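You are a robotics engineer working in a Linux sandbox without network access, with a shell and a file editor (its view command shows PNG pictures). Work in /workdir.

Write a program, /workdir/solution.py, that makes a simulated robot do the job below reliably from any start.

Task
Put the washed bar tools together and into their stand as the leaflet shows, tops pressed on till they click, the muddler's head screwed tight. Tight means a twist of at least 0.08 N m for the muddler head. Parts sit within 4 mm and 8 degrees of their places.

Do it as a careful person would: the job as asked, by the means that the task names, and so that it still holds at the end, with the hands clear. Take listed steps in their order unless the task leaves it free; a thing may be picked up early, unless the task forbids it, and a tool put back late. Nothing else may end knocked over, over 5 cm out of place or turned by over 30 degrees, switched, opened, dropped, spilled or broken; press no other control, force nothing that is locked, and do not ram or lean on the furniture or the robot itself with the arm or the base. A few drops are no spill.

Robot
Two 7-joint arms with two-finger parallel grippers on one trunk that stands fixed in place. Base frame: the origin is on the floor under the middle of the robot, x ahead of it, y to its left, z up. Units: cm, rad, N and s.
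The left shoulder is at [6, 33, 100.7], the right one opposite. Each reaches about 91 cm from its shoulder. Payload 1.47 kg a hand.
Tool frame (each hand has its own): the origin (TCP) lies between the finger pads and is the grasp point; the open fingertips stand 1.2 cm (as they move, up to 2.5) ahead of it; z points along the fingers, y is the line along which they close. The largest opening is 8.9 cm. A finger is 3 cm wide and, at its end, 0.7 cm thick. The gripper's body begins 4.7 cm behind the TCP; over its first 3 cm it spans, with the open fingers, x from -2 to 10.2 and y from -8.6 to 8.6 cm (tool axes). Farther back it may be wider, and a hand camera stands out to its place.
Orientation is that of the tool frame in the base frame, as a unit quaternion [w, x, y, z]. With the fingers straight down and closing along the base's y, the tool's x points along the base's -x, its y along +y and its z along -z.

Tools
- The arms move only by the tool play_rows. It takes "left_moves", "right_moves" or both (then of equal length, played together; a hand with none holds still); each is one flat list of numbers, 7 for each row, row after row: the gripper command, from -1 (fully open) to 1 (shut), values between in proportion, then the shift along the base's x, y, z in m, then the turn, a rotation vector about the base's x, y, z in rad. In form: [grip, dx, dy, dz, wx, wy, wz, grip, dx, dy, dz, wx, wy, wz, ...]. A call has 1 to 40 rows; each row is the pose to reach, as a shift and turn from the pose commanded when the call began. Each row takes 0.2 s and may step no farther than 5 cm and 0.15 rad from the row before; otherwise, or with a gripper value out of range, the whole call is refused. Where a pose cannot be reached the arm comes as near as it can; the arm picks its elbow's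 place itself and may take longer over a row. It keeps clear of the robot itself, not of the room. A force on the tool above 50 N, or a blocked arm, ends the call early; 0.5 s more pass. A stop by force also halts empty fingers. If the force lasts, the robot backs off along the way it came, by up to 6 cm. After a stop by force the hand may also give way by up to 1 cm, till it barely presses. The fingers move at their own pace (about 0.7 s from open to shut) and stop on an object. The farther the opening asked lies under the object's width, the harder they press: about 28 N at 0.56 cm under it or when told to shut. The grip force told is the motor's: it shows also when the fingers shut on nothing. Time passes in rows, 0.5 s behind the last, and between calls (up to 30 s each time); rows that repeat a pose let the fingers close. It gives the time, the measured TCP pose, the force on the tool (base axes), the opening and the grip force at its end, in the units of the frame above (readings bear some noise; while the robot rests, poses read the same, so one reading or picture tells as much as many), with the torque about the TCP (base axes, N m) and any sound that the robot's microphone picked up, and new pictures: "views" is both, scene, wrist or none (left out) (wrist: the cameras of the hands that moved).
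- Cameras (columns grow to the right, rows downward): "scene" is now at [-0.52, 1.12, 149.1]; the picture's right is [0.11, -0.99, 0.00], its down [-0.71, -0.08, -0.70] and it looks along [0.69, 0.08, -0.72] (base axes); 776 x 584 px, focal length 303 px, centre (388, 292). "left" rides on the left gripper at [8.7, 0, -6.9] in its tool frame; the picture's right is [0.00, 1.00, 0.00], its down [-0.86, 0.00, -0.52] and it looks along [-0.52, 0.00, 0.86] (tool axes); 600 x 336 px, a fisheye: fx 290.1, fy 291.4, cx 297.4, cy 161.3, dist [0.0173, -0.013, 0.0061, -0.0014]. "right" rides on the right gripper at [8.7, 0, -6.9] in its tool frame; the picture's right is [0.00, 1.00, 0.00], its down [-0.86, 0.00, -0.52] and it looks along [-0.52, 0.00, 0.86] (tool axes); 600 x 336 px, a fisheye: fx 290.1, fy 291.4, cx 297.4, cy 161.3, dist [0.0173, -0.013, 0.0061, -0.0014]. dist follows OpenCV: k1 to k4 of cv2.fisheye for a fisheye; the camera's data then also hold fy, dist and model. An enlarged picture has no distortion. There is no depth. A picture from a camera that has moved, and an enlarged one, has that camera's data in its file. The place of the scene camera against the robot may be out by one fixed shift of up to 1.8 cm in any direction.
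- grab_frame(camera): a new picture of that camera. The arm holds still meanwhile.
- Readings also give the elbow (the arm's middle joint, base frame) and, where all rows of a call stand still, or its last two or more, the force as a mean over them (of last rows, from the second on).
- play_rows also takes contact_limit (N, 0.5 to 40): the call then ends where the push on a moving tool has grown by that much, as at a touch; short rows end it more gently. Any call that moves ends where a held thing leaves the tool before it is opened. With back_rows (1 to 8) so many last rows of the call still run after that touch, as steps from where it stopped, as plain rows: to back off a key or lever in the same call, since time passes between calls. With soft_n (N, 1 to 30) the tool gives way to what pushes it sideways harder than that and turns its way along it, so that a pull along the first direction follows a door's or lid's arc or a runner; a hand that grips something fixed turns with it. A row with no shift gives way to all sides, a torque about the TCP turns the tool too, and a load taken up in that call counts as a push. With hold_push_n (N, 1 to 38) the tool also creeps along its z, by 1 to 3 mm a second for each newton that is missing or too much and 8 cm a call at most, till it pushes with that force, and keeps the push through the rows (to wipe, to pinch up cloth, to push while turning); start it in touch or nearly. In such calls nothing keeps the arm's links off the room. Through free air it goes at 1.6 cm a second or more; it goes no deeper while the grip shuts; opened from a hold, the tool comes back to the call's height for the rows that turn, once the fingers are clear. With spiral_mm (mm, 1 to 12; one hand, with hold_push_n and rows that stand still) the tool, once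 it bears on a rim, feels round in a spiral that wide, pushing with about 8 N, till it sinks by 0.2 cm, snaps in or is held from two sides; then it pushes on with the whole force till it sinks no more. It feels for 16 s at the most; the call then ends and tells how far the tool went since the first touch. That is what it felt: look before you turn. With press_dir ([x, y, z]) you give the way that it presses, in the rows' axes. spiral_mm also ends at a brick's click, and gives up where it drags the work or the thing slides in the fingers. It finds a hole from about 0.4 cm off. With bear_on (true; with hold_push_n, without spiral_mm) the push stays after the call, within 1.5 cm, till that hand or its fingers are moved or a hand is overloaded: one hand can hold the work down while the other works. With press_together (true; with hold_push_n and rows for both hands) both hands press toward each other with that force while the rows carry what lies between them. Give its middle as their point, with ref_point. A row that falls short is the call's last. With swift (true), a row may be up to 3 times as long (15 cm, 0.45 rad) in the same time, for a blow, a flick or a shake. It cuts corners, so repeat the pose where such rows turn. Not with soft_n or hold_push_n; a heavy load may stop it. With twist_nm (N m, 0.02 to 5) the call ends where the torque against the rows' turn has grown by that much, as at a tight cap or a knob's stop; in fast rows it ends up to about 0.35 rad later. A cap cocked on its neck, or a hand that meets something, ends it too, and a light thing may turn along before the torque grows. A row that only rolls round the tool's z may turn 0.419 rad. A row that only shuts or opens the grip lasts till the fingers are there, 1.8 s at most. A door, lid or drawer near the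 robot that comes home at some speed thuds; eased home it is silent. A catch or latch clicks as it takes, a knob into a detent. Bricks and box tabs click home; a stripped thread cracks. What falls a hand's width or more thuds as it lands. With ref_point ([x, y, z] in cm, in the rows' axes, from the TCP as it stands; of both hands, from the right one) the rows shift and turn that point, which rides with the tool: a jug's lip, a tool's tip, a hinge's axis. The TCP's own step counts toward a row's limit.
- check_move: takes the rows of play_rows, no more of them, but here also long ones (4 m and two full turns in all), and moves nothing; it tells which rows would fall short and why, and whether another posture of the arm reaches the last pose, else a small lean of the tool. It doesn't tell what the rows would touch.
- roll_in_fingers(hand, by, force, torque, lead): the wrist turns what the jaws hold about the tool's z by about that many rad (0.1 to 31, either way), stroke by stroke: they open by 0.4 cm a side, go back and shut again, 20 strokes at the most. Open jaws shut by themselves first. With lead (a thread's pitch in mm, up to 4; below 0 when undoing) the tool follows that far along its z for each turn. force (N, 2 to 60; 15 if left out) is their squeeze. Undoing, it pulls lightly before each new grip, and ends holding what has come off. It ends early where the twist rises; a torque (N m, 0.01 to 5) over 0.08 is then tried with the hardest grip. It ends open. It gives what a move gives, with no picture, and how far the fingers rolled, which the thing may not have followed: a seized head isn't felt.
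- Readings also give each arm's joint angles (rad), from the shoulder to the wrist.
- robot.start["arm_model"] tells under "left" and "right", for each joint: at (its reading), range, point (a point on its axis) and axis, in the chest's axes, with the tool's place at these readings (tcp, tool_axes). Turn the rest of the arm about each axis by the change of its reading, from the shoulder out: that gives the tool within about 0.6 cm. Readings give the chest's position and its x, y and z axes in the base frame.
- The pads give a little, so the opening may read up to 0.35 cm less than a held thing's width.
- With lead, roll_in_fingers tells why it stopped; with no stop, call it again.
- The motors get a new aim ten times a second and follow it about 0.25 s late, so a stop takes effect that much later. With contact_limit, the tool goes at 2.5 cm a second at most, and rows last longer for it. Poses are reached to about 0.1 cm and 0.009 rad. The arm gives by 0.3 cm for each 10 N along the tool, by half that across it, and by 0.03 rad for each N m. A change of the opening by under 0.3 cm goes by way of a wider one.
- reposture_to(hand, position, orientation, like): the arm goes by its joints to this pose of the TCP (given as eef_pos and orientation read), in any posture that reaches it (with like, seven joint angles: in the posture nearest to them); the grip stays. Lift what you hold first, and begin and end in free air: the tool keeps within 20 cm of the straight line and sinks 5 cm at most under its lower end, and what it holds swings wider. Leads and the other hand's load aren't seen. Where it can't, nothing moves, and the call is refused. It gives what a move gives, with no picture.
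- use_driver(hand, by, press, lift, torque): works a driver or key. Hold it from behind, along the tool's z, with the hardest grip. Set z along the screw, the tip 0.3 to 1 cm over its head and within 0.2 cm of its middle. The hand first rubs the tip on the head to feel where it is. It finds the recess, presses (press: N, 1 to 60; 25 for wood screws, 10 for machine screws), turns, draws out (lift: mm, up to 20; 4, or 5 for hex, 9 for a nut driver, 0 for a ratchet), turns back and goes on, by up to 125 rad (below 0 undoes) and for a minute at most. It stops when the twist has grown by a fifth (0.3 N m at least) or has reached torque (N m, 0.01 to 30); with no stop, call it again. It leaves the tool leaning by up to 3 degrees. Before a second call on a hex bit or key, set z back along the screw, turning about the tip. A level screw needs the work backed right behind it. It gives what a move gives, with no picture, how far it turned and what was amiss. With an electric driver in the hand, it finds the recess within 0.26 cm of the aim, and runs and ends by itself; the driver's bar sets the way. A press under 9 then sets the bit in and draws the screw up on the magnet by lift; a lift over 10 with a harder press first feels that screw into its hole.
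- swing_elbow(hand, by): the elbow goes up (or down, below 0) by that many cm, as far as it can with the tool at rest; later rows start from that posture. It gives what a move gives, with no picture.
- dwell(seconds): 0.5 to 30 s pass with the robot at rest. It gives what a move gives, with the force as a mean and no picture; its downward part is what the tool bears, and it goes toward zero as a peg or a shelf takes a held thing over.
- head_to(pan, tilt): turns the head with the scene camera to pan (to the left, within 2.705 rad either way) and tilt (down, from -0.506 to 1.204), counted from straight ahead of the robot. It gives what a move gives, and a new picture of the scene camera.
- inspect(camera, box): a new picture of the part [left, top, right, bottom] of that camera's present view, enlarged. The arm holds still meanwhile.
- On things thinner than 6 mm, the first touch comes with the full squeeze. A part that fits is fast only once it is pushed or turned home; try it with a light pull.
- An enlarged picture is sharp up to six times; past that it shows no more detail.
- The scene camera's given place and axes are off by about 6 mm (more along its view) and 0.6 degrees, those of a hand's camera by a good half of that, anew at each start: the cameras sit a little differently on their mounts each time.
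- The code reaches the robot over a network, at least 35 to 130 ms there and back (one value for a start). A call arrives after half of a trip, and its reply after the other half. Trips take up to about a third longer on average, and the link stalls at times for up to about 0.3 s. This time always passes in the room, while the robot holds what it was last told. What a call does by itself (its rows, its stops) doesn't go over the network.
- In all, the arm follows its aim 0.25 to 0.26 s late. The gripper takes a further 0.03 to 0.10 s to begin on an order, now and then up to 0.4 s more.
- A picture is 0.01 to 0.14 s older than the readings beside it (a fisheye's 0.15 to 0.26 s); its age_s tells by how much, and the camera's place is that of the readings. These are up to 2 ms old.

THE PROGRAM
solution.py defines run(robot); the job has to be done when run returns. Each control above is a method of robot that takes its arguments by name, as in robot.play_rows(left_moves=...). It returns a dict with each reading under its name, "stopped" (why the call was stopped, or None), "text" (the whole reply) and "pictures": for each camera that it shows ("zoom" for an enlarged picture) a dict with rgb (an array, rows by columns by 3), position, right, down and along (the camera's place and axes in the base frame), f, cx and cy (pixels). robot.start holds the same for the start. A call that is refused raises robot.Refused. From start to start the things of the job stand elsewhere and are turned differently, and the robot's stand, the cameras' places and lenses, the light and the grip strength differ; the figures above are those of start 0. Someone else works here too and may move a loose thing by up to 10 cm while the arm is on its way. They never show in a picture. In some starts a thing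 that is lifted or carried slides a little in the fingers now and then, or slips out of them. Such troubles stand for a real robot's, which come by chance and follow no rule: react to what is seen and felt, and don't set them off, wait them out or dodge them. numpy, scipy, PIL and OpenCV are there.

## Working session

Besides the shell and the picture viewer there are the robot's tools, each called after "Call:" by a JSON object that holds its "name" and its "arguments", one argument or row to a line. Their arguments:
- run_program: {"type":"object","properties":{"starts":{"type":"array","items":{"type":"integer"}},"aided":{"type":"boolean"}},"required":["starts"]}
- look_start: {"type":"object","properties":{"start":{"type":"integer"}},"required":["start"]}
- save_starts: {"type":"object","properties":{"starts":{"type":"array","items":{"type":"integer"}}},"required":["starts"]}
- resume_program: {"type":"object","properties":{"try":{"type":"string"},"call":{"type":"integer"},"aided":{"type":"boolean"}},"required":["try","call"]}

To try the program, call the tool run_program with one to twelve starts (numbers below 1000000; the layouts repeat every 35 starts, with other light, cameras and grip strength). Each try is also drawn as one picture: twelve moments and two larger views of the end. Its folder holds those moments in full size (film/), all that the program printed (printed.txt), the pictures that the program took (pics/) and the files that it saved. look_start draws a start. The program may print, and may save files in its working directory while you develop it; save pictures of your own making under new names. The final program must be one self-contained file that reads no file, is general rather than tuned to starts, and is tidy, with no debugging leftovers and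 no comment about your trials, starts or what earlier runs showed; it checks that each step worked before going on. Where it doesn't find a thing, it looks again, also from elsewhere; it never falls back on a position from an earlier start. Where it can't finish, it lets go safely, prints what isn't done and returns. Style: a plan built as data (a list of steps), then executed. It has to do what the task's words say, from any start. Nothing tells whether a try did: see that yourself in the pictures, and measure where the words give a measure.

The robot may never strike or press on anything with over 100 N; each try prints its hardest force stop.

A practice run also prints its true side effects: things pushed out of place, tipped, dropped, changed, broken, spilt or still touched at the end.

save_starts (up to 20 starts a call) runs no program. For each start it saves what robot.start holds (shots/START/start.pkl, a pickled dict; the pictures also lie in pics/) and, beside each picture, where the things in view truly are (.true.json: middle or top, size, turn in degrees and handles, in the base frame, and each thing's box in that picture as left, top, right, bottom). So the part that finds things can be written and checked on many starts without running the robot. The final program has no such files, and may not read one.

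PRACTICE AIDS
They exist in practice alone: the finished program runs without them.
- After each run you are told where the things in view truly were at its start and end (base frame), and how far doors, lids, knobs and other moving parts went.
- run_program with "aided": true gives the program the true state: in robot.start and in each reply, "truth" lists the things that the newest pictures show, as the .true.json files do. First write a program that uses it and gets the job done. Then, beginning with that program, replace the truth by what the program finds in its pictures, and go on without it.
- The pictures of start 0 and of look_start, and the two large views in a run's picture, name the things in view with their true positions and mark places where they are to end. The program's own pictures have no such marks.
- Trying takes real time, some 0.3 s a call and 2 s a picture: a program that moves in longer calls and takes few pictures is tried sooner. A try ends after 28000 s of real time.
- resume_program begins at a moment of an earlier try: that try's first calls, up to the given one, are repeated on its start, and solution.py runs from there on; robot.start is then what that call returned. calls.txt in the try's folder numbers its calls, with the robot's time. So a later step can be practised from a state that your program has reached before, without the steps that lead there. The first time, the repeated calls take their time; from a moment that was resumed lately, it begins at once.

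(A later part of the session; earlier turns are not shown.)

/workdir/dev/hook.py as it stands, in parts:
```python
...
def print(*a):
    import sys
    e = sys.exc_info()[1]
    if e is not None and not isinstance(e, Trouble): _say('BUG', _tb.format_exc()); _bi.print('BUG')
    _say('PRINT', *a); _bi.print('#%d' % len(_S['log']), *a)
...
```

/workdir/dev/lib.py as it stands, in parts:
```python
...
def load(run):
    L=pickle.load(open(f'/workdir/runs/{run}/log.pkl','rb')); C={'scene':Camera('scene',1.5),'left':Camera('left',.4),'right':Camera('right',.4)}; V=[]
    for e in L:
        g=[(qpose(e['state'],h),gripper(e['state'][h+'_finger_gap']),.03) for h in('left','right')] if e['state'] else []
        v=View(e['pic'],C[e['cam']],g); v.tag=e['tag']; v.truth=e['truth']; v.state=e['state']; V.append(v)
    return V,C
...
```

```bash
cd /workdir; ls runs/024_start30 | head; ls runs/024_start30/pics | wc -l; sed -n 1,5p runs/024_start30/calls.txt | cut -c1-400; cat dev/hook.py; cat dev/sh.py; cat dev/sv.py
```

```text
calls.txt
film
film.png
pics
printed.txt
solution.py
514
1 2.7 s reposture_to
2 5.7 s reposture_to
3 6.8 s head_to
4 8.5 s inspect
5 8.5 s inspect


# ---- development hook: logging only ----
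import pickle as _pk, time as _tm, traceback as _tb, builtins as _bi
_S = dict(job=None, log=[], t0=_tm.time(), out=open('trace.txt', 'w'))
def _say(*a):
    job = _S['job']
    _bi.print('#%d t%.0f' % (len(_S['log']), job.link.readings.get('t', 0) if job else 0), *a, file=_S['out'], flush=True)
def print(*a):
    import sys
    e = sys.exc_info()[1]
    if e is not None and not isinstance(e, Trouble): _say('BUG', _tb.format_exc()); _bi.print('BUG')
    _say('PRINT', *a); _bi.print('#%d' % len(_S['log']), *a)
def _P(p): return None if p is None else (p.p.copy(), p.R.copy())
def _f(p): return 'None' if p is None else '[%.2f %.2f %.2f] tilt %.1f yaw %.0f' % (*p.p, p.tilt, p.yaw)
def _snap():
    j = _S['job']
    return dict(things={n: _P(t.pose) for n, t in j.world.things.items()}, mounts={n: _P(c.mount) for n, c in j.eyes.cameras.items()},
                hands={h.name: (h.load and h.load.name, _P(h.hold), _P(h.aim)) for h in j.hands}, fast=[t.name for t in j.fastened])
_call = Link.call
def _call2(self, name, **k):
    snap = _snap()
    try: r = _call(self, name, **k)
    except Trouble as e:
        _say('REFUSED', name, e); raise
    rec = {a: b for a, b in r.items() if a != 'pictures'}
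    rec['pictures'] = {c: {a: b for a, b in p.items() if a != 'rgb'} for c, p in (r.get('pictures') or {}).items()}
    _S['log'].append(dict(name=name, args=k, reply=rec, snap=snap))
    heard = [l for l in r['text'].splitlines() if l.startswith('heard')]
    if heard or r.get('stopped') or 'hold_push_n' in k or 'twist_nm' in k:
        h = 'left' if 'left_moves' in k or k.get('hand') == 'left' else 'right'
        _say('  ', name, h, {a: b for a, b in k.items() if 'moves' not in a and a != 'press_dir'}, heard, (r.get('stopped') or '')[:90], r.get(h + '_eef_pos'), 'F', r.get(h + '_wrist_force'), 'T', r.get(h + '_torque'), 'g', r.get(h + '_finger_gap'))
    return r
Link.call = _call2
def _wrap(cls, name, show):
    old = getattr(cls, name)
    def new(*a, **k):
        t = _tm.time(); r = old(*a, **k)
        try:
            s = show(r, *a, **k)
            if s: _say(name, s, '(%.0fs)' % (_tm.time() - t))
        except Exception: _say(_tb.format_exc())
        return r
    setattr(cls, name, new)
def _truth(thing, n=2):
    if not thing.pose: return ''
    T = [t for e in _S['log'][-n:][::-1] for t in e['reply'].get('truth') or []]
    T = [t for t in T if thing.kind.split()[-1] in t['name']]
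    t = min(T, key=lambda t: norm(np.array(t['centre']) - thing.middle), default=None)
    return '' if not t else 'TRUE d%s yaw %s %s' % (np.round(thing.middle - t['centre'], 2), t['yaw'] + 90, {a: b for a, b in t.items() if 'tilt' in a or 'lean' in a})
def _way(w): return '%s p%.0f h%.0f r%.1f o%.1f' % (w.hand.name, 180 - w.tool.tilt, bearing(w.tool.axis), w.room, w.opening)
_fit = fit
def fit(*a, **k):
    r = _fit(*a, **k); _S['best'] = max(_S.get('best', -1), r.score); _S['n'] = _S.get('n', 0) + 1; _S['last'] = r.score; return r
_rl = World.refit_load
def _rl2(self, hand, views):
    old = hand.pose @ hand.hold; _S['best'] = -1; _S['n'] = 0
    try: _rl(self, hand, views)
    finally:
        new = hand.pose @ hand.hold
        _say('in hand', hand.load.name, _f(new), 'moved', np.round(new.p - old.p, 2), 'score %.2f n%d' % (_S['best'], _S['n']), _truth(hand.load))
World.refit_load = _rl2
_wrap(Planner, 'transfer', lambda r, s, thing, *a: thing.name + ' ' + (_way(r.pick) + ' -> ' + _way(r.place) if r else 'NONE'))
_wrap(Planner, 'rescue', lambda r, s, thing, *a: thing.name + ' ' + _f(thing.pose) + ' ' + (_way(r.pick) + ' -> ' + _way(r.place) + ' m%.1f w%.2f ' % (r.grip.merit, r.grip.width) + (r.goal.base.name if r.goal.base else _f(r.goal.pose)) if r else 'NONE'))
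_wrap(World, 'fit_fallen', lambda r, s, thing, head, close, point: '%s at %s views %d: %s score %.2f' % (thing.name, np.round(point, 1), len(close), _f(r.pose), r.score))
_wrap(Lookout, 'hunt', lambda r, s, thing, head: '%s %s %s' % (thing.name, _f(thing.pose), _truth(thing, 8)))
_wrap(Hand, 'carry', lambda r, *a: '' if r else 'BUMP')
_wrap(Planner, 'screwing', lambda r, *a: ' | '.join(_way(w) + ' arc %d' % w.arc for w in r) if r else 'NONE')
_rf = World.refit
def _rf2(*a, **k):
    r = _rf(*a, **k); _S['last'] = r.score; return r
World.refit = _rf2
_wrap(Lookout, 'confirm', lambda r, s, hand, thing: '%s %s score %.2f %s stand %s' % (thing.name, _f(thing.pose), _S['last'], _truth(thing), np.round(s.world.stand.pose.p[:2], 2)))
_id = Lookout.identify
def _id2(s, views):
    m = s.world.missing(); t = _tm.time(); _id(s, views)
    if m: _say('identify', [(x.name, _f(x.pose), x.faint) for x in m] if len(m) < 6 else [x.name for x in s.world.missing()], '(%.0fs)' % (_tm.time() - t))
Lookout.identify = _id2
_wrap(Job, 'twist', lambda r, s, *a: '%.3f screwed %d' % (r, s.screwed))
_wrap(Lookout, 'look_over', lambda r, s: 'missing %s' % [t.name for t in s.world.missing()])
_wrap(Lookout, 'survey', lambda r, s: '\n' + '\n'.join('      %s %s' % (n, _f(t.pose)) for n, t in s.world.things.items()))
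_wrap(Job, 'lower', lambda r, s, hand, goal: '%s %s short %.2f off %s' % (hand.load.name, r, s.short_of(hand, goal), np.round(((hand.pose @ hand.hold).p - goal.pose.p)[:2], 2)))
_wrap(Job, 'close_on', lambda r, s, hand, thing, width: '%s gap %.2f of %.2f F%s' % (thing.name, hand.gap, width, hand.reading('wrist_force')))
_init = Job.__init__
def _init2(self, robot):
    _init(self, robot); _S['job'] = self
Job.__init__ = _init2
_att = attempt
def attempt(job, step):
    _say('=====', step.action.__name__, step.part); r = _att(job, step); _dump(job.link.robot); return r
def _dump(robot):
    st = {a: b for a, b in robot.start.items() if a != 'pictures'}
    st['pictures'] = {c: {a: b for a, b in p.items() if a != 'rgb'} for c, p in robot.start['pictures'].items()}
    _pk.dump(dict(start=st, log=_S['log'], end=_snap()), open('log.pkl', 'wb'))
_run = run
def run(robot):
    try: _run(robot)
    except Exception:
        _say(_tb.format_exc()); _bi.print(_tb.format_exc()[-400:])
    finally:
        import resource; _dump(robot); _say('real time %.0f s cpu %.0f s mem %.0f MB' % (_tm.time() - _S['t0'], _tm.process_time(), resource.getrusage(0).ru_maxrss / 1e3))
import cv2,numpy as np,sys,glob
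d='/workdir/runs/%s/pics/'%sys.argv[1]; ims=[]; W,H=420,316
for n in sys.argv[2:]:
    f=glob.glob(d+'%03d_*.png'%int(n))[0]; im=cv2.imread(f); s=min(W/im.shape[1],H/im.shape[0]); im=cv2.resize(im,None,fx=s,fy=s,interpolation=cv2.INTER_AREA)
    im=(255*(im/255)**.75).astype(np.uint8); im=np.pad(im,((0,H-im.shape[0]),(0,W-im.shape[1]),(0,0))); cv2.putText(im,n,(3,15),0,.5,(0,255,255)); ims.append(im)
while len(ims)%3: ims.append(0*ims[0])
cv2.imwrite('/tmp/a.png',np.vstack([np.hstack(ims[i:i+3]) for i in range(0,len(ims),3)]))
from lib import *
import json,os
ON=Pose([8.7,0,-6.9],np.column_stack([[0,1,0],[-.857,0,-.515],[-.515,0,.857]]))
def pic(d,f):
    p=json.load(open(f'{d}/pics/{f}.json')); p['rgb']=cv2.imread(f'{d}/pics/{f}.png')[...,::-1].copy(); return p
def mkview(d,f,C,hand=None,gap=8.9):
    p=pic(d,f); cam='scene' if p['position'][2]>140 and p['position'][0]<10 else hand or f.split('_')[1]
    v=View(p,C[cam],[]); v.n=f
    if cam!='scene': v.limbs=[(v.stated@ON.inverse(),gripper(gap),.03)]
    return v
def survey_views(run):
    d='/workdir/runs/'+run; F=sorted({f[:-4] for f in os.listdir(d+'/pics') if f.endswith('png')},key=lambda f:int(f.split('_')[0]))[3:20]
    C={'scene':Camera('scene',1.5),'left':Camera('left',.4),'right':Camera('right',.4)}
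    V=[mkview(d,f,C,'left' if i<10 else 'right') for i,f in enumerate(F)]
    wide,halves,above,close=V[0],V[1:3],V[3:7]+V[10:14],V[7:10]+V[14:17]
    w=World([]); w.stand.pose=w.find_block(w.stand,[wide],np.array([45,-25]),np.array([90,25]))
    w.first=likeness(w.stand.shape,w.stand.pose,[wide])
    calibrate(w.stand,close+halves); w.stand.anchor=w.stand.pose
    return w,wide,halves,above,close,C
if __name__=='__main__':
  for d in sorted(glob.glob('/workdir/runs/%s'%sys.argv[1])):
    run=d.split('/')[-1]; w,wide,halves,above,close,C=survey_views(run)
    out=[]
    for views in (halves,above):
        b=w.rack; t=time.time()
        poses=[Pose([*xy,COUNTER+b.shape.height],about_z(yaw)) for xy in lattice(*w.area(),10) for yaw in fan(3,5)]
        fs=[w.refit(b,views,p,(.8,.4,.2)) for p in proposals(b.shape,poses,5,views,w.known(b),3)]
        out.append(' '.join('(%.1f %.1f %.0f) %.2f'%(*f.pose.p[:2],f.pose.yaw,f.score) for f in fs)+' %.0fs'%(time.time()-t))
    print(run,'stand %.2f %.2f'%(w.first,min(likeness(w.stand.shape,w.stand.pose,[v]) for v in close+halves)),' | '.join(out))
```

View /workdir/runs/024_start30/film.png

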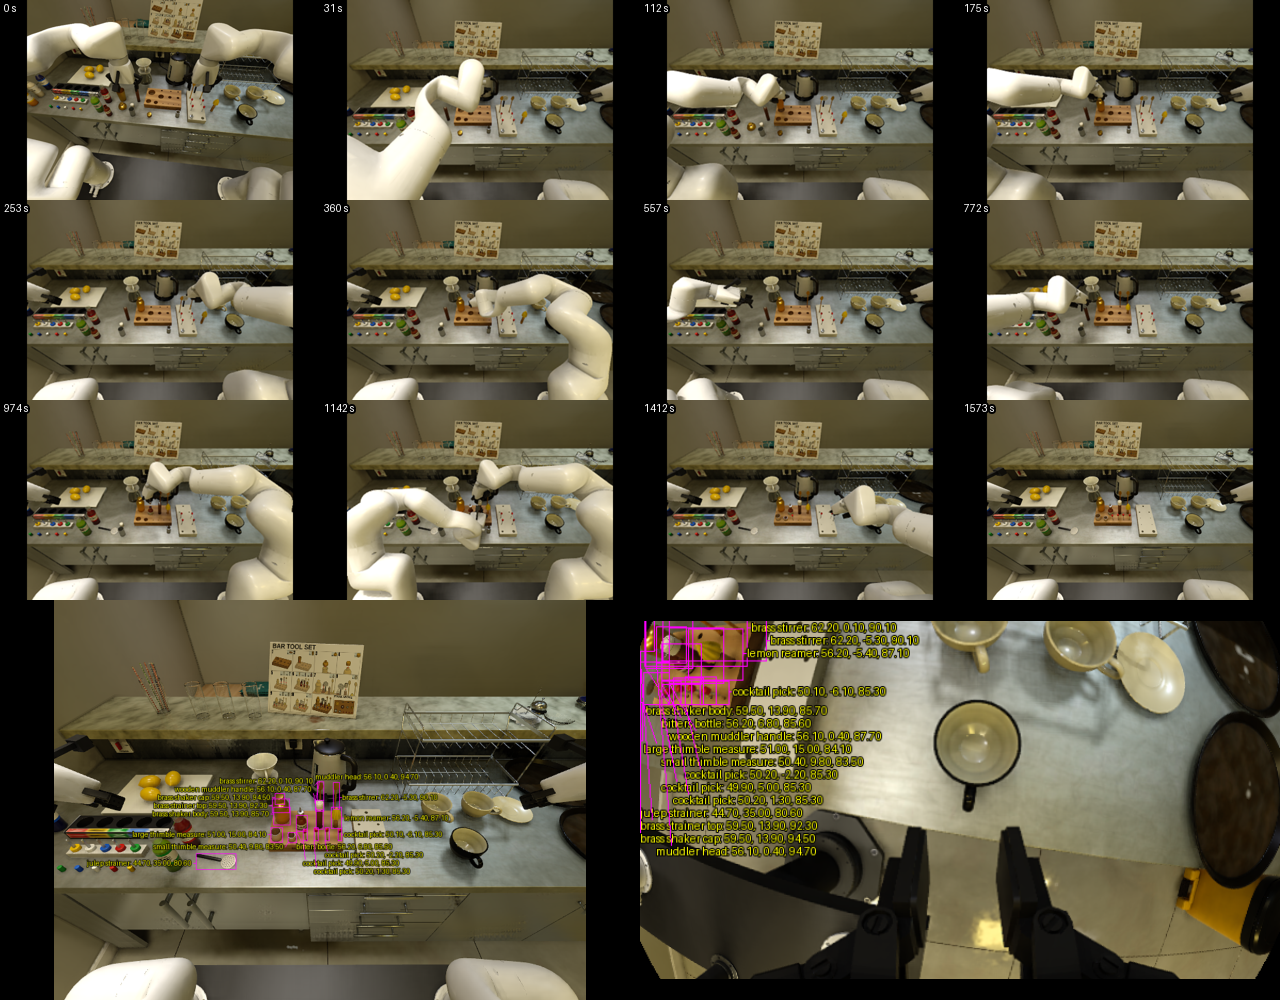

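```bash
cd /workdir; awk '$2>250 && $2<760' runs/024_start30/calls.txt | awk '{printf "%s:%s:%s ", $1,$2,substr($4,1,4)}' | fold -w 220; echo; ls runs/024_start30/pics | grep png | sed -n 55,150p | tr '\n' ' '; cat runs/024_start30/pics/$(ls runs/024_start30/pics | grep json | sed -n 70p)
```

```text
157:252.9:play 158:263.3:play 159:264.0:play 160:265.1:dwel 161:265.1:insp 162:265.2:insp 163:266.1:play 164:266.9:play 165:267.6:play 166:268.3:play 167:269.1:play 168:274.9:play 169:275.9:play 170:277.0:play 171:278.0:
dwel 172:278.0:insp 173:282.3:play 174:283.1:repo 175:283.1:insp 176:283.2:insp 177:286.0:repo 178:289.2:play 179:290.2:dwel 180:290.2:grab 181:294.3:play 182:295.3:dwel 183:295.4:insp 184:296.5:dwel 185:296.5:grab 186:2
97.3:play 187:300.7:play 188:301.8:play 189:305.6:play 190:324.5:play 191:325.3:play 192:326.3:dwel 193:326.3:insp 194:326.4:insp 195:328.4:play 196:329.1:play 197:329.9:play 198:330.6:play 199:331.4:play 200:332.1:play 
201:333.3:play 202:335.6:play 203:336.4:play 204:337.4:dwel 205:337.5:insp 206:337.6:insp 207:339.6:play 208:340.4:play 209:341.1:play 210:342.2:dwel 211:342.2:insp 212:342.3:insp 213:345.5:play 214:347.1:play 215:348.6:
play 216:352.0:play 217:353.6:play 218:356.8:play 219:360.2:play 220:361.2:play 221:362.6:play 222:368.2:play 223:368.9:repo 224:369.0:insp 225:369.0:insp 226:374.3:play 227:375.4:dwel 228:375.4:insp 229:378.2:play 230:3
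79.2:dwel 231:379.2:insp 232:383.6:play 233:384.7:dwel 234:384.7:insp 235:385.7:play 236:388.2:repo 237:397.8:play 238:398.9:dwel 239:398.9:insp 240:401.7:play 241:402.8:dwel 242:402.8:insp 243:409.0:play 244:410.1:dwel 
245:410.1:insp 246:411.2:play 247:413.8:repo 248:420.4:repo 249:424.9:play 250:425.9:dwel 251:426.0:grab 252:431.4:play 253:432.4:dwel 254:432.5:insp 255:433.6:dwel 256:433.6:grab 257:434.5:play 258:437.2:play 259:438.2:
play 260:441.9:play 261:443.4:play 262:444.1:play 263:445.2:dwel 264:445.2:insp 265:445.3:insp 266:447.2:play 267:447.9:play 268:449.0:dwel 269:449.0:insp 270:449.1:insp 271:450.9:play 272:451.6:play 273:452.7:dwel 274:4
52.7:insp 275:452.8:insp 276:455.8:play 277:456.5:play 278:457.6:dwel 279:457.6:insp 280:457.7:insp 281:460.6:play 282:461.3:play 283:462.4:dwel 284:462.4:insp 285:462.5:insp 286:465.5:play 287:470.2:play 288:471.1:play 
289:472.2:play 290:476.8:play 291:478.5:repo 292:478.6:insp 293:478.6:insp 294:483.3:play 295:484.3:dwel 296:484.4:insp 297:487.1:play 298:488.2:dwel 299:488.2:insp 300:493.4:play 301:494.4:dwel 302:494.4:insp 303:495.5:
play 304:498.2:repo 305:506.3:play 306:507.3:dwel 307:507.4:insp 308:510.1:play 309:511.1:dwel 310:511.2:insp 311:515.6:play 312:516.6:dwel 313:516.6:insp 314:517.6:play 315:520.2:repo 316:528.1:play 317:529.1:dwel 318:5
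29.1:insp 319:531.9:play 320:532.9:dwel 321:533.0:insp 322:539.2:play 323:540.2:dwel 324:540.3:insp 325:541.4:play 326:544.1:repo 327:553.0:play 328:554.0:dwel 329:554.1:insp 330:556.9:play 331:557.9:dwel 332:557.9:insp 
333:563.2:play 334:564.2:dwel 335:564.3:insp 336:565.2:play 337:567.9:repo 338:575.8:play 339:576.9:dwel 340:576.9:insp 341:579.7:play 342:580.7:dwel 343:580.7:insp 344:585.1:play 345:586.1:dwel 346:586.2:insp 347:587.1:
play 348:589.7:repo 349:598.1:play 350:599.1:dwel 351:599.2:insp 352:601.9:play 353:603.0:dwel 354:603.0:insp 355:609.2:play 356:610.3:dwel 357:610.3:insp 358:611.3:play 359:613.9:repo 360:621.0:play 361:622.1:dwel 362:6
22.1:grab 363:624.4:play 364:625.4:dwel 365:625.5:grab 366:627.0:play 367:628.1:dwel 368:628.1:grab 369:630.4:play 370:631.4:dwel 371:631.5:grab 372:632.4:play 373:634.6:repo 374:637.6:play 375:638.7:dwel 376:638.7:grab 
377:641.0:play 378:642.1:dwel 379:642.1:grab 380:644.4:play 381:645.4:dwel 382:645.5:grab 383:647.8:play 384:648.8:dwel 385:648.9:grab 386:649.8:play 387:651.5:repo 388:654.2:repo 389:658.1:play 390:659.1:dwel 391:659.2:
grab 392:662.3:play 393:663.4:dwel 394:663.4:insp 395:664.5:dwel 396:664.6:grab 397:665.4:play 398:668.8:play 399:669.7:play 400:673.4:play 401:681.6:play 402:682.4:play 403:683.4:dwel 404:683.4:insp 405:683.5:insp 406:6
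84.5:play 407:685.4:play 408:691.1:play 409:692.1:play 410:693.2:play 411:694.2:dwel 412:694.2:insp 413:698.7:play 414:699.5:repo 415:699.5:insp 416:699.6:insp 417:701.3:repo 418:704.8:play 419:705.8:dwel 420:705.9:grab 
421:707.9:play 422:708.9:dwel 423:708.9:insp 424:709.0:insp 425:710.2:dwel 426:710.2:grab 427:711.8:play 428:715.1:play 429:716.1:play 430:718.2:play 431:732.8:play 432:733.5:play 433:734.5:dwel 434:734.6:insp 435:734.7:
insp 436:736.0:play 437:736.8:play 438:742.5:play 439:743.6:play 440:744.5:play 441:745.5:dwel 442:745.6:insp 443:745.7:insp 444:749.8:play 445:750.5:repo 446:750.6:insp 447:750.6:insp 448:752.5:repo 449:756.2:play 450:7
57.2:dwel 451:757.3:grab 
210_zoom.png 212_right.png 222_zoom.png 223_zoom.png 234_zoom.png 235_zoom.png 241_zoom.png 242_zoom.png 255_zoom.png 256_zoom.png 259_zoom.png 263_zoom.png 266_zoom.png 271_zoom.png 275_zoom.png 278_zoom.png 285_left.png 288_zoom.png 290_left.png 298_zoom.png 299_zoom.png 304_zoom.png 305_zoom.png 309_zoom.png 310_zoom.png 314_zoom.png 315_zoom.png 319_zoom.png 320_zoom.png 328_zoom.png 329_zoom.png 332_zoom.png 335_zoom.png 338_zoom.png 344_zoom.png 347_zoom.png 350_zoom.png 356_zoom.png 359_zoom.png 362_zoom.png 367_zoom.png 371_zoom.png 374_zoom.png 379_zoom.png 382_zoom.png 385_zoom.png 391_zoom.png 394_zoom.png 397_zoom.png 403_left.png 406_left.png 409_left.png 412_left.png 417_right.png 420_right.png 423_right.png 426_right.png 433_right.png 436_zoom.png 438_right.png 446_zoom.png 447_zoom.png 455_zoom.png 458_zoom.png 459_zoom.png 463_right.png 466_zoom.png 467_zoom.png 469_right.png 478_zoom.png 479_zoom.png 486_zoom.png 487_zoom.png 490_zoom.png 491_zoom.png 495_left.png 498_zoom.png 499_zoom.png 503_left.png 507_zoom.png 509_left.png 517_zoom.png 518_zoom.png 521_zoom.png 524_zoom.png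 527_zoom.png 533_zoom.png 534_zoom.png 538_left.png 541_zoom.png 542_zoom.png 544_left.png 553_zoom.png 554_zoom.png 565_zoom.png 568_zoom.png {"position": [42.7, -0.21, 115.05], "right": [0.3405, -0.9403, 0.0015], "down": [-0.8599, -0.3121, -0.4037], "along": [0.3801, 0.1362, -0.9149], "f": 375.6, "cx": 340.4, "cy": 311.5, "age_s": 0.255}
```

```bash
cd /workdir/dev; python3 sh.py 024_start30 210 222 223 234 235 241 242 255 256 259 263 266; python3 - <<'E'
import json
for n in ['210_zoom','222_zoom','234_zoom','241_zoom']:
    print(n,json.load(open('/workdir/runs/024_start30/pics/%s.json'%n)))
E
```

```text
210_zoom {'position': [60.02, -21.2, 102.87], 'right': [0.7456, -0.6664, -0.003], 'down': [-0.6445, -0.7201, -0.2571], 'along': [0.1691, 0.1937, -0.9664], 'f': 968.9, 'cx': 292.0, 'cy': 352.6, 'age_s': 0.164}
222_zoom {'position': [62.01, 6.69, 104.15], 'right': [0.7457, -0.6662, 0.0035], 'down': [-0.6422, -0.7203, -0.2623], 'along': [0.1772, 0.1934, -0.965], 'f': 848.4, 'cx': 269.3, 'cy': 72.9, 'age_s': 0.164}
234_zoom {'position': [62.19, 6.35, 103.91], 'right': [0.7409, -0.6707, -0.0347], 'down': [-0.6525, -0.7066, -0.2739], 'along': [0.1592, 0.2256, -0.9611], 'f': 839.4, 'cx': 280.1, 'cy': 87.2, 'age_s': 0.156}
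241_zoom {'position': [61.39, 6.48, 103.79], 'right': [0.736, -0.6767, 0.0226], 'down': [-0.6393, -0.7055, -0.3056], 'along': [0.2228, 0.2105, -0.9519], 'f': 794.2, 'cx': 244.4, 'cy': 126.8, 'age_s': 0.161}
```

View /tmp/a.png

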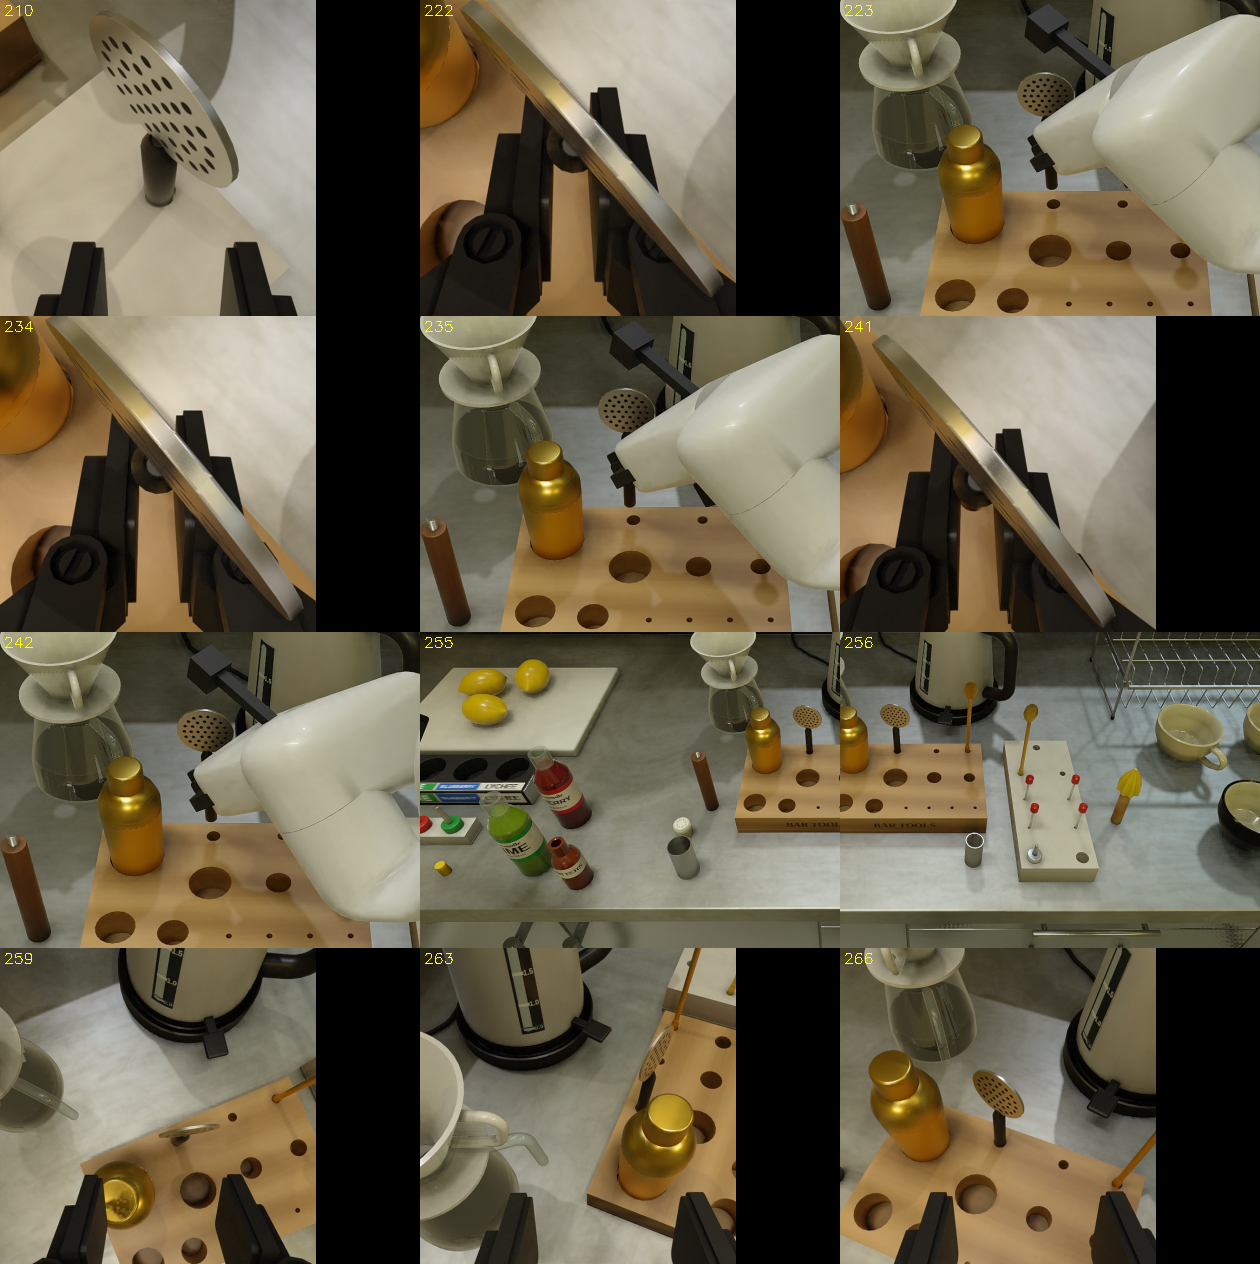

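```bash
cd /workdir/dev; python3 sh.py 024_start30 271 275 278 288 298 299 304 305 319 320 328 335; cat rp.py; cat lib.py
```

```text
from lib import *
import os
class Rec:
    """Replays a logged try: job.link.call returns the recorded replies."""
    class Refused(Exception): pass
    def __init__(s,run):
        s.dir=f'/workdir/runs/{run}'; d=pickle.load(open(s.dir+'/log.pkl','rb')); s.log=d['log']; s.end=d['end']; s.file=dict(zip([0]+s.pics(),sorted({int(f.split('_')[0]) for f in os.listdir(s.dir+'/pics')}))) if os.path.isdir(s.dir+'/pics') and len(os.listdir(s.dir+'/pics'))>50 else None; s.start=s.withpics(d['start'],0); s.n=0
        s.job=Job(s); s.w=s.job.world
        n=[i for i,e in enumerate(s.log) if e['name']=='head_to'][0]+1; s.at(n-1); s.job.eyes.turn_head(0,0)
    def withpics(s,r,n):
        r=dict(r); r['pictures']={c:dict(p,rgb=cv2.imread(f'{s.dir}/pics/{s.file[n]:03d}_{c}.png')[...,::-1].copy() if s.file else np.full((584,776,3) if c=='scene' else (336,600,3),99,np.uint8)) for c,p in r['pictures'].items()}; return r
    def __getattr__(s,name):
        def f(**k):
            e=s.log[s.n]; s.n+=1; assert e['name']==name,(s.n,e['name'],name); return s.withpics(e['reply'],s.n)
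        return f
    def at(s,n):
        """State just before call n+1."""
        s.n=n; j=s.job; sn=s.log[n]['snap'] if n<len(s.log) else s.end; P=lambda p:p and Pose(*p)
        for k,p in sn['things'].items(): j.world[k].pose=P(p)
        for k,p in sn['mounts'].items(): j.eyes.cameras[k].mount=P(p)
        for h in j.hands:
            l,ho,aim=sn['hands'][h.name]; h.load=l and j.world[l]; h.hold=P(ho); h.aim=P(aim)
        j.link.readings=next((e['reply'] for e in s.log[:n][::-1] if 'left_eef_pos' in e['reply']),s.start)
        return j
    def view(s,n):
        """The view of call n (state must be set by at())."""
        e=s.log[n-1]; r=s.withpics(e['reply'],n); old=s.job.link.readings
        s.job.link.readings=next((e['reply'] for e in s.log[:n][::-1] if 'left_eef_pos' in e['reply']),s.start)
        v=s.job.eyes._view(e['args'].get('camera','scene'),list(r['pictures'].values())[0]); s.job.link.readings=old; v.truth=r.get('truth'); v.n=n; return v
    def pics(s): return [i+1 for i,e in enumerate(s.log) if e['reply']['pictures']]
def sup(v,t,others,n=300,pad=1.25,pose=None):
    pose=pose or t.pose; uv=v.project(pose.apply(t.shape.skin)); uv=np.clip(uv,-20,v.size+20); c=(uv.min(0)+uv.max(0))/2; h=(uv.max(0)-uv.min(0)).max()/2*pad+3; sc=n/2/h
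    M=np.array([[sc,0,n/2-sc*c[0]],[0,sc,n/2-sc*c[1]]]); im=cv2.warpAffine(gam(np.clip(v.rgb,0,255),.7),M,(n,n),flags=cv2.INTER_CUBIC)
    o=[x for x in others if x is not t]; s=v.support(t.shape,pose,o)
    for u,a in zip(v.outline(t.shape,pose,o)[1]*sc+M[:,2],s): cv2.circle(im,(int(u[0]*16),int(u[1]*16)),12,(0,255,0) if a>.4 else (255,0,255),-1,cv2.LINE_AA,4)
    cv=v.colour_votes(t.shape,pose,o)
    cv2.putText(im,'%s #%s e%.2f n%d c%d/%d'%(t.name,getattr(v,'n',''),s.mean() if len(s) else 0,len(s),cv.sum(),cv.size),(2,12),0,.42,(255,255,0)); return im
import glob,pickle,sys,time
for f in sorted(glob.glob('/workdir/dev/src/p*.py')): exec(compile(open(f).read(),f,'exec'))
from cam import tile,save,gam,grid
np.set_printoptions(linewidth=200,suppress=True,precision=3)
TN={'brass shaker body':'body','bitters bottle':'bottle','wooden muddler handle':'handle','large thimble measure':'large thimble','small thimble measure':'small thimble','brass stirrer':'stirrer','cocktail pick':'pick','julep strainer':'julep','lemon reamer':'reamer','brass strainer top':'top','brass shaker cap':'cap','muddler head':'head'}
def qpose(st,h):
    w,x,y,z=st[h+'_orientation']; return Pose(st[h+'_eef_pos'],Rotation.from_quat([x,y,z,w]).as_matrix())
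def load(run):
    L=pickle.load(open(f'/workdir/runs/{run}/log.pkl','rb')); C={'scene':Camera('scene',1.5),'left':Camera('left',.4),'right':Camera('right',.4)}; V=[]
    for e in L:
        g=[(qpose(e['state'],h),gripper(e['state'][h+'_finger_gap']),.03) for h in('left','right')] if e['state'] else []
        v=View(e['pic'],C[e['cam']],g); v.tag=e['tag']; v.truth=e['truth']; v.state=e['state']; V.append(v)
    return V,C
def truths(s):
    from g4 import truth
    out=[]
    for t in truth(s):
        k=TN[t['name']]; out.append(Thing(k,Pose([*t['centre'][:2],t['foot_top_z'][0]],about_z(t['yaw']+90 if k in('stirrer','julep') else 0))))
    return out
def draw(v,things,others=(),sc=1,col=(0,255,0),g=.7):
    im=gam(np.clip(v.rgb,0,255),g)
    if sc!=1: im=cv2.resize(im,None,fx=sc,fy=sc,interpolation=cv2.INTER_CUBIC)
    for t in things:
        _,uv,_=v.outline(t.shape,t.pose,[o for o in others if o is not t])
        for u in (uv+.5)*sc-.5: im[int(round(u[1])),int(round(u[0]))]=col
    return im
def crop(v,t,others=(),n=300,pad=1.25):
    uv=v.project(t.cloud()); c=(uv.min(0)+uv.max(0))/2; h=(uv.max(0)-uv.min(0)).max()/2*pad+3; sc=n/2/h
    M=np.array([[sc,0,n/2-sc*c[0]],[0,sc,n/2-sc*c[1]]]); im=cv2.warpAffine(gam(np.clip(v.rgb,0,255),.7),M,(n,n),flags=cv2.INTER_CUBIC)
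    for u in v.outline(t.shape,t.pose,[o for o in others if o is not t])[1]*sc+M[:,2]: cv2.circle(im,(int(u[0]*16),int(u[1]*16)),10,(0,255,0),-1,cv2.LINE_AA,4)
    return im
S0={0:(71.4,6.8),1:(60.2,5.6),2:(66,6),3:(61.6,-1.8),4:(72,-4),5:(71.2,6.2),6:(66.2,2.8),7:(70.2,-9.2),8:(61.8,3.4),9:(66.4,7.8)}
def loadcal(s):
    out=pickle.load(open('/workdir/dev/cal011.pkl','rb')); V,C=load(f'011_start{s}')
    for k in C: C[k].mount=Pose(*out[s][2][k])
    return V,C,Thing('stand',Pose(*out[s][:2]))
def rect(v,frame,xr,yr,sc,g=.7):
    Y,X=np.meshgrid(np.arange(yr[1],yr[0],-1/sc),np.arange(xr[1],xr[0],-1/sc)); uv=v.project(frame.apply(np.stack([X,Y,0*X],-1))).astype(np.float32)
    return gam(np.clip(cv2.remap(v.rgb,uv,None,cv2.INTER_CUBIC),0,255),g)
def scene(s):
    V,C,st=loadcal(s); T=truths(s); j=[t for t in T if t.kind=='julep'][0]; W=[v for v in V if v.tag in('over','half','cal')]
    rk=Thing('rack'); rk.pose=fit(rk.shape,Pose([*j.pose.p[:2],83.8],j.pose.R),W,(1,1,0,0,0,.1),others=T).pose
    T.append(Thing('pourer',rk.pose@Pose(rk.shape.seat('pourer',1.6))))
    return V,C,st,rk,T,W
```

View /tmp/a.png

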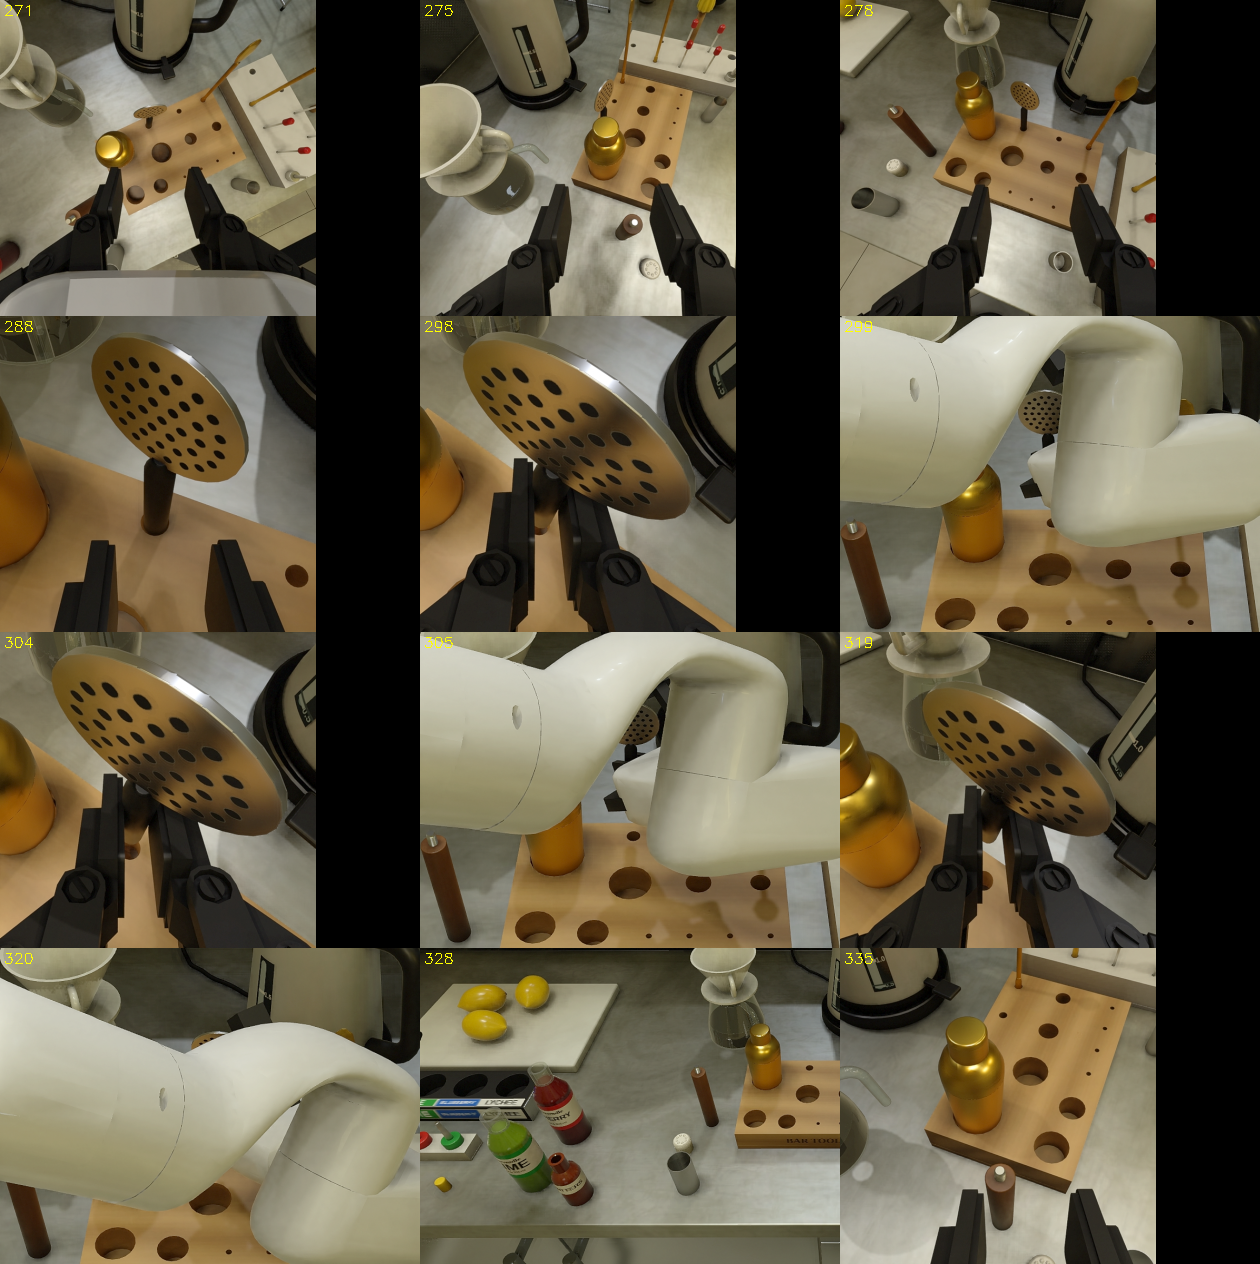

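```bash
cd /workdir/dev; cat > same.py <<'E'
import cv2,numpy as np,sys,glob,json
d='/workdir/runs/%s/pics/'%sys.argv[1]; ims=[]
for n in sys.argv[2:]:
    f=glob.glob(d+'%03d_*.png'%int(n))[0]; im=cv2.imread(f); p=json.load(open(f[:-3]+'json')); s=430/p['f']
    M=np.array([[s,0,170-s*p['cx']],[0,s,170-s*p['cy']]]); im=cv2.warpAffine(im,M,(400,440),flags=cv2.INTER_AREA)
    im=(255*(im/255)**.6).astype(np.uint8); cv2.putText(im,n+' pitch %.1f'%np.degrees(np.arccos(-p['along'][2])),(3,15),0,.5,(0,255,255))
    im[::40,:]//=2; im[:,::40]//=2; ims.append(im)
while len(ims)%3: ims.append(0*ims[0])
cv2.imwrite('/tmp/a.png',np.vstack([np.hstack(ims[i:i+3]) for i in range(0,len(ims),3)]))
E
python3 same.py 024_start30 222 234 241 298 304 309 314 319
```

```text
(no output)
```

View /tmp/a.png

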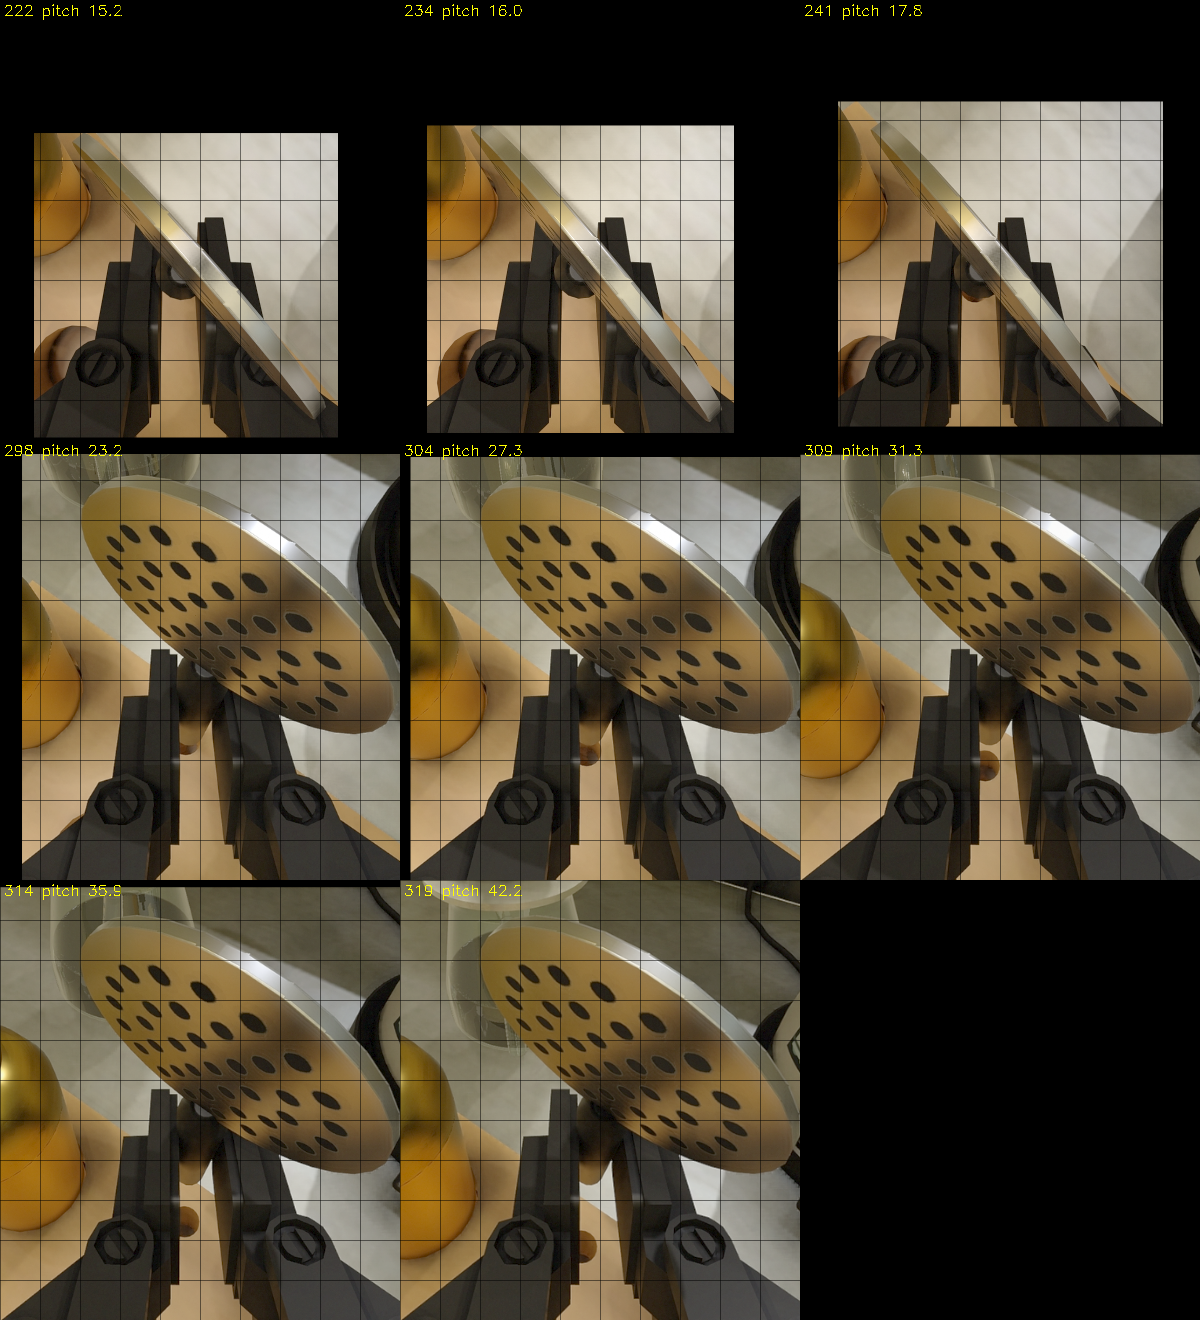

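```bash
cd /workdir; grep -H "left the" runs/*/printed.txt | sed 's/runs\///; s/\/printed.txt//' | cut -c1-110; ls runs | tr '\n' ' '; ls runs/024_start60/pics | grep png | sort -n | sed -n 50,110p | tr '\n' ' '; df -h /workdir | tail -1
```

```text
009_start35:15.7 l over [74.46 14.03 94.02] e[0. 0. 0.] [0. 0. 0.] F[-0.6, 0.7, 0.1] T[0.0, 0.02, -0.04] g0.02
013_start1:#65 body: the body left the fingers
015_start10:#98 top: the top left the fingers
015_start12:#68 body: the body left the fingers
015_start17:#95 top: the top left the fingers
016_start0:#66 the body left the fingers
016_start0:#97 the top left the fingers
016_start0:#162 the cap left the fingers
016_start2:#67 the body left the fingers
016_start3:#67 the body left the fingers
016_start3:#173 the top left the fingers
016_start4:#78 the body left the fingers
016_start5:#103 the top left the fingers
016_start5:#177 the cap left the fingers
016_start6:#67 the body left the fingers
016_start6:#127 the top left the fingers
016_start6:#191 the cap left the fingers
016_start7:#66 the body left the fingers
016_start7:#166 the top left the fingers
016_start8:#68 the body left the fingers
016_start8:#127 the top left the fingers
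017_start10:#67 the reamer left the fingers
017_start10:#139 the bottle left the fingers
017_start10:#199 the pourer left the fingers
017_start11:#69 the stirrer 2 left the fingers
017_start12:#68 the stirrer 2 left the fingers
017_start12:#103 the julep left the fingers
017_start13:#66 the body left the fingers
017_start13:#156 the top left the fingers
017_start14:#67 the small thimble left the fingers
017_start14:#205 the pick 1 left the fingers
017_start14:#239 the pick 2 left the fingers
017_start15:#67 the handle left the fingers
017_start15:#353 the large thimble left the fingers
017_start16:#67 the reamer left the fingers
017_start16:#180 the bottle left the fingers
017_start16:#256 the pourer left the fingers
017_start16:#287 the pourer left the fingers
017_start17:#67 the body left the fingers
017_start17:#97 the top left the fingers
017_start18:#66 the handle left the fingers
017_start18:#131 the head left the fingers
017_start18:#392 the large thimble left the fingers
017_start9:#67 the small thimble left the fingers
017_start9:#161 the pick 1 left the fingers
017_start9:#218 the pick 2 left the fingers
018_start2:#67 the body left the fingers
018_start36:#66 the body left the fingers
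018_start36:#200 the top left the fingers
018_start38:#97 the top left the fingers
018_start38:#159 the cap left the fingers
018_start4:#105 the top left the fingers
018_start40:#69 the body left the fingers
018_start45:#107 the top left the fingers
018_start45:#169 the cap left the fingers
018_start47:#214 the body left the fingers
018_start52:#136 the top left the fingers
018_start54:#66 the body left the fingers
018_start54:#154 the top left the fingers
018_start8:#107 the top left the fingers
018_start8:#214 the cap left the fingers
019_start10:#324 the bottle left the fingers
019_start17:#129 the cap left the fingers
020_start17:#101 the top left the fingers
020_start17:#328 the reamer left the fingers
020_start50:#504 the small thimble left the fingers
021_start50:#692 the small thimble left the fingers
021_start72:#361 the bottle left the fingers
021_start78:#329 the bottle left the fingers
022_start29:the pick 4 left the fingers
024_start30:the left hand stopped: stopped in row 4 (left hand): the held thing left the tool; the commanded p
024_start33:the large thimble left the fingers
024_start33:the small thimble left the fingers
024_start33:the pick 1 left the fingers
024_start60:the reamer left the fingers
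024_start60:the small thimble left the fingers
002_start0 003_start0 004_start0 005_start0 006_start0 007_start0 008_start0 008_start1 008_start2 009_start0 009_start35 009_start70 010_start0 010_start105 010_start140 010_start70 011_start0 011_start1 011_start2 011_start3 011_start4 011_start5 011_start6 011_start7 011_start8 011_start9 012_start0 012_start3 012_start6 012_start7 012_start8 013_start0 013_start1 013_start13 013_start15 013_start2 013_start4 013_start5 013_start9 014_start10 014_start11 014_start12 014_start14 014_start16 014_start17 014_start3 014_start6 014_start7 014_start8 015_start10 015_start11 015_start12 015_start13 015_start14 015_start15 015_start16 015_start17 015_start18 015_start19 016_start0 016_start2 016_start3 016_start4 016_start5 016_start6 016_start7 016_start8 017_start10 017_start11 017_start12 017_start13 017_start14 017_start15 017_start16 017_start17 017_start18 017_start9 018_start2 018_start36 018_start38 018_start4 018_start40 018_start45 018_start47 018_start52 018_start54 018_start8 019_start1 019_start10 019_start12 019_start17 019_start37 019_start39 019_start41 019_start42 019_start43 019_start47 020_start17 020_start39 020_start42 020_start44 020_start46 020_start48 020_start49 020_start50 020_start51 020_start53 021_start50 021_start71 021_start72 021_start73 021_start74 021_start75 021_start76 021_start78 021_start80 021_start86 022_start20 022_start21 022_start22 022_start23 022_start24 022_start25 022_start26 022_start27 022_start28 022_start29 023_start26 024_start30 024_start31 024_start32 024_start33 024_start34 024_start55 024_start56 024_start60 024_start61 024_start64 182_zoom.png 183_zoom.png 194_zoom.png 197_zoom.png 198_zoom.png 202_right.png 206_zoom.png 208_right.png 217_zoom.png 218_zoom.png 229_zoom.png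 230_zoom.png 235_zoom.png 236_zoom.png 244_zoom.png 245_zoom.png 248_zoom.png 251_zoom.png 254_zoom.png 260_zoom.png 263_zoom.png 266_zoom.png 272_zoom.png 275_zoom.png 279_zoom.png 284_zoom.png 287_zoom.png 291_zoom.png 296_zoom.png 299_zoom.png 303_zoom.png 308_zoom.png 311_zoom.png 315_zoom.png 318_zoom.png 319_zoom.png 323_right.png 327_zoom.png 329_right.png 338_zoom.png 339_zoom.png 346_zoom.png 349_zoom.png 350_zoom.png 354_right.png 358_zoom.png 359_zoom.png 361_right.png 369_zoom.png 370_zoom.png 381_zoom.png 382_zoom.png 385_zoom.png 386_zoom.png 390_right.png 393_zoom.png 394_zoom.png 396_right.png 405_zoom.png 406_zoom.png 410_zoom.png /dev/vda        252G  5.0G   77G   7% /
```

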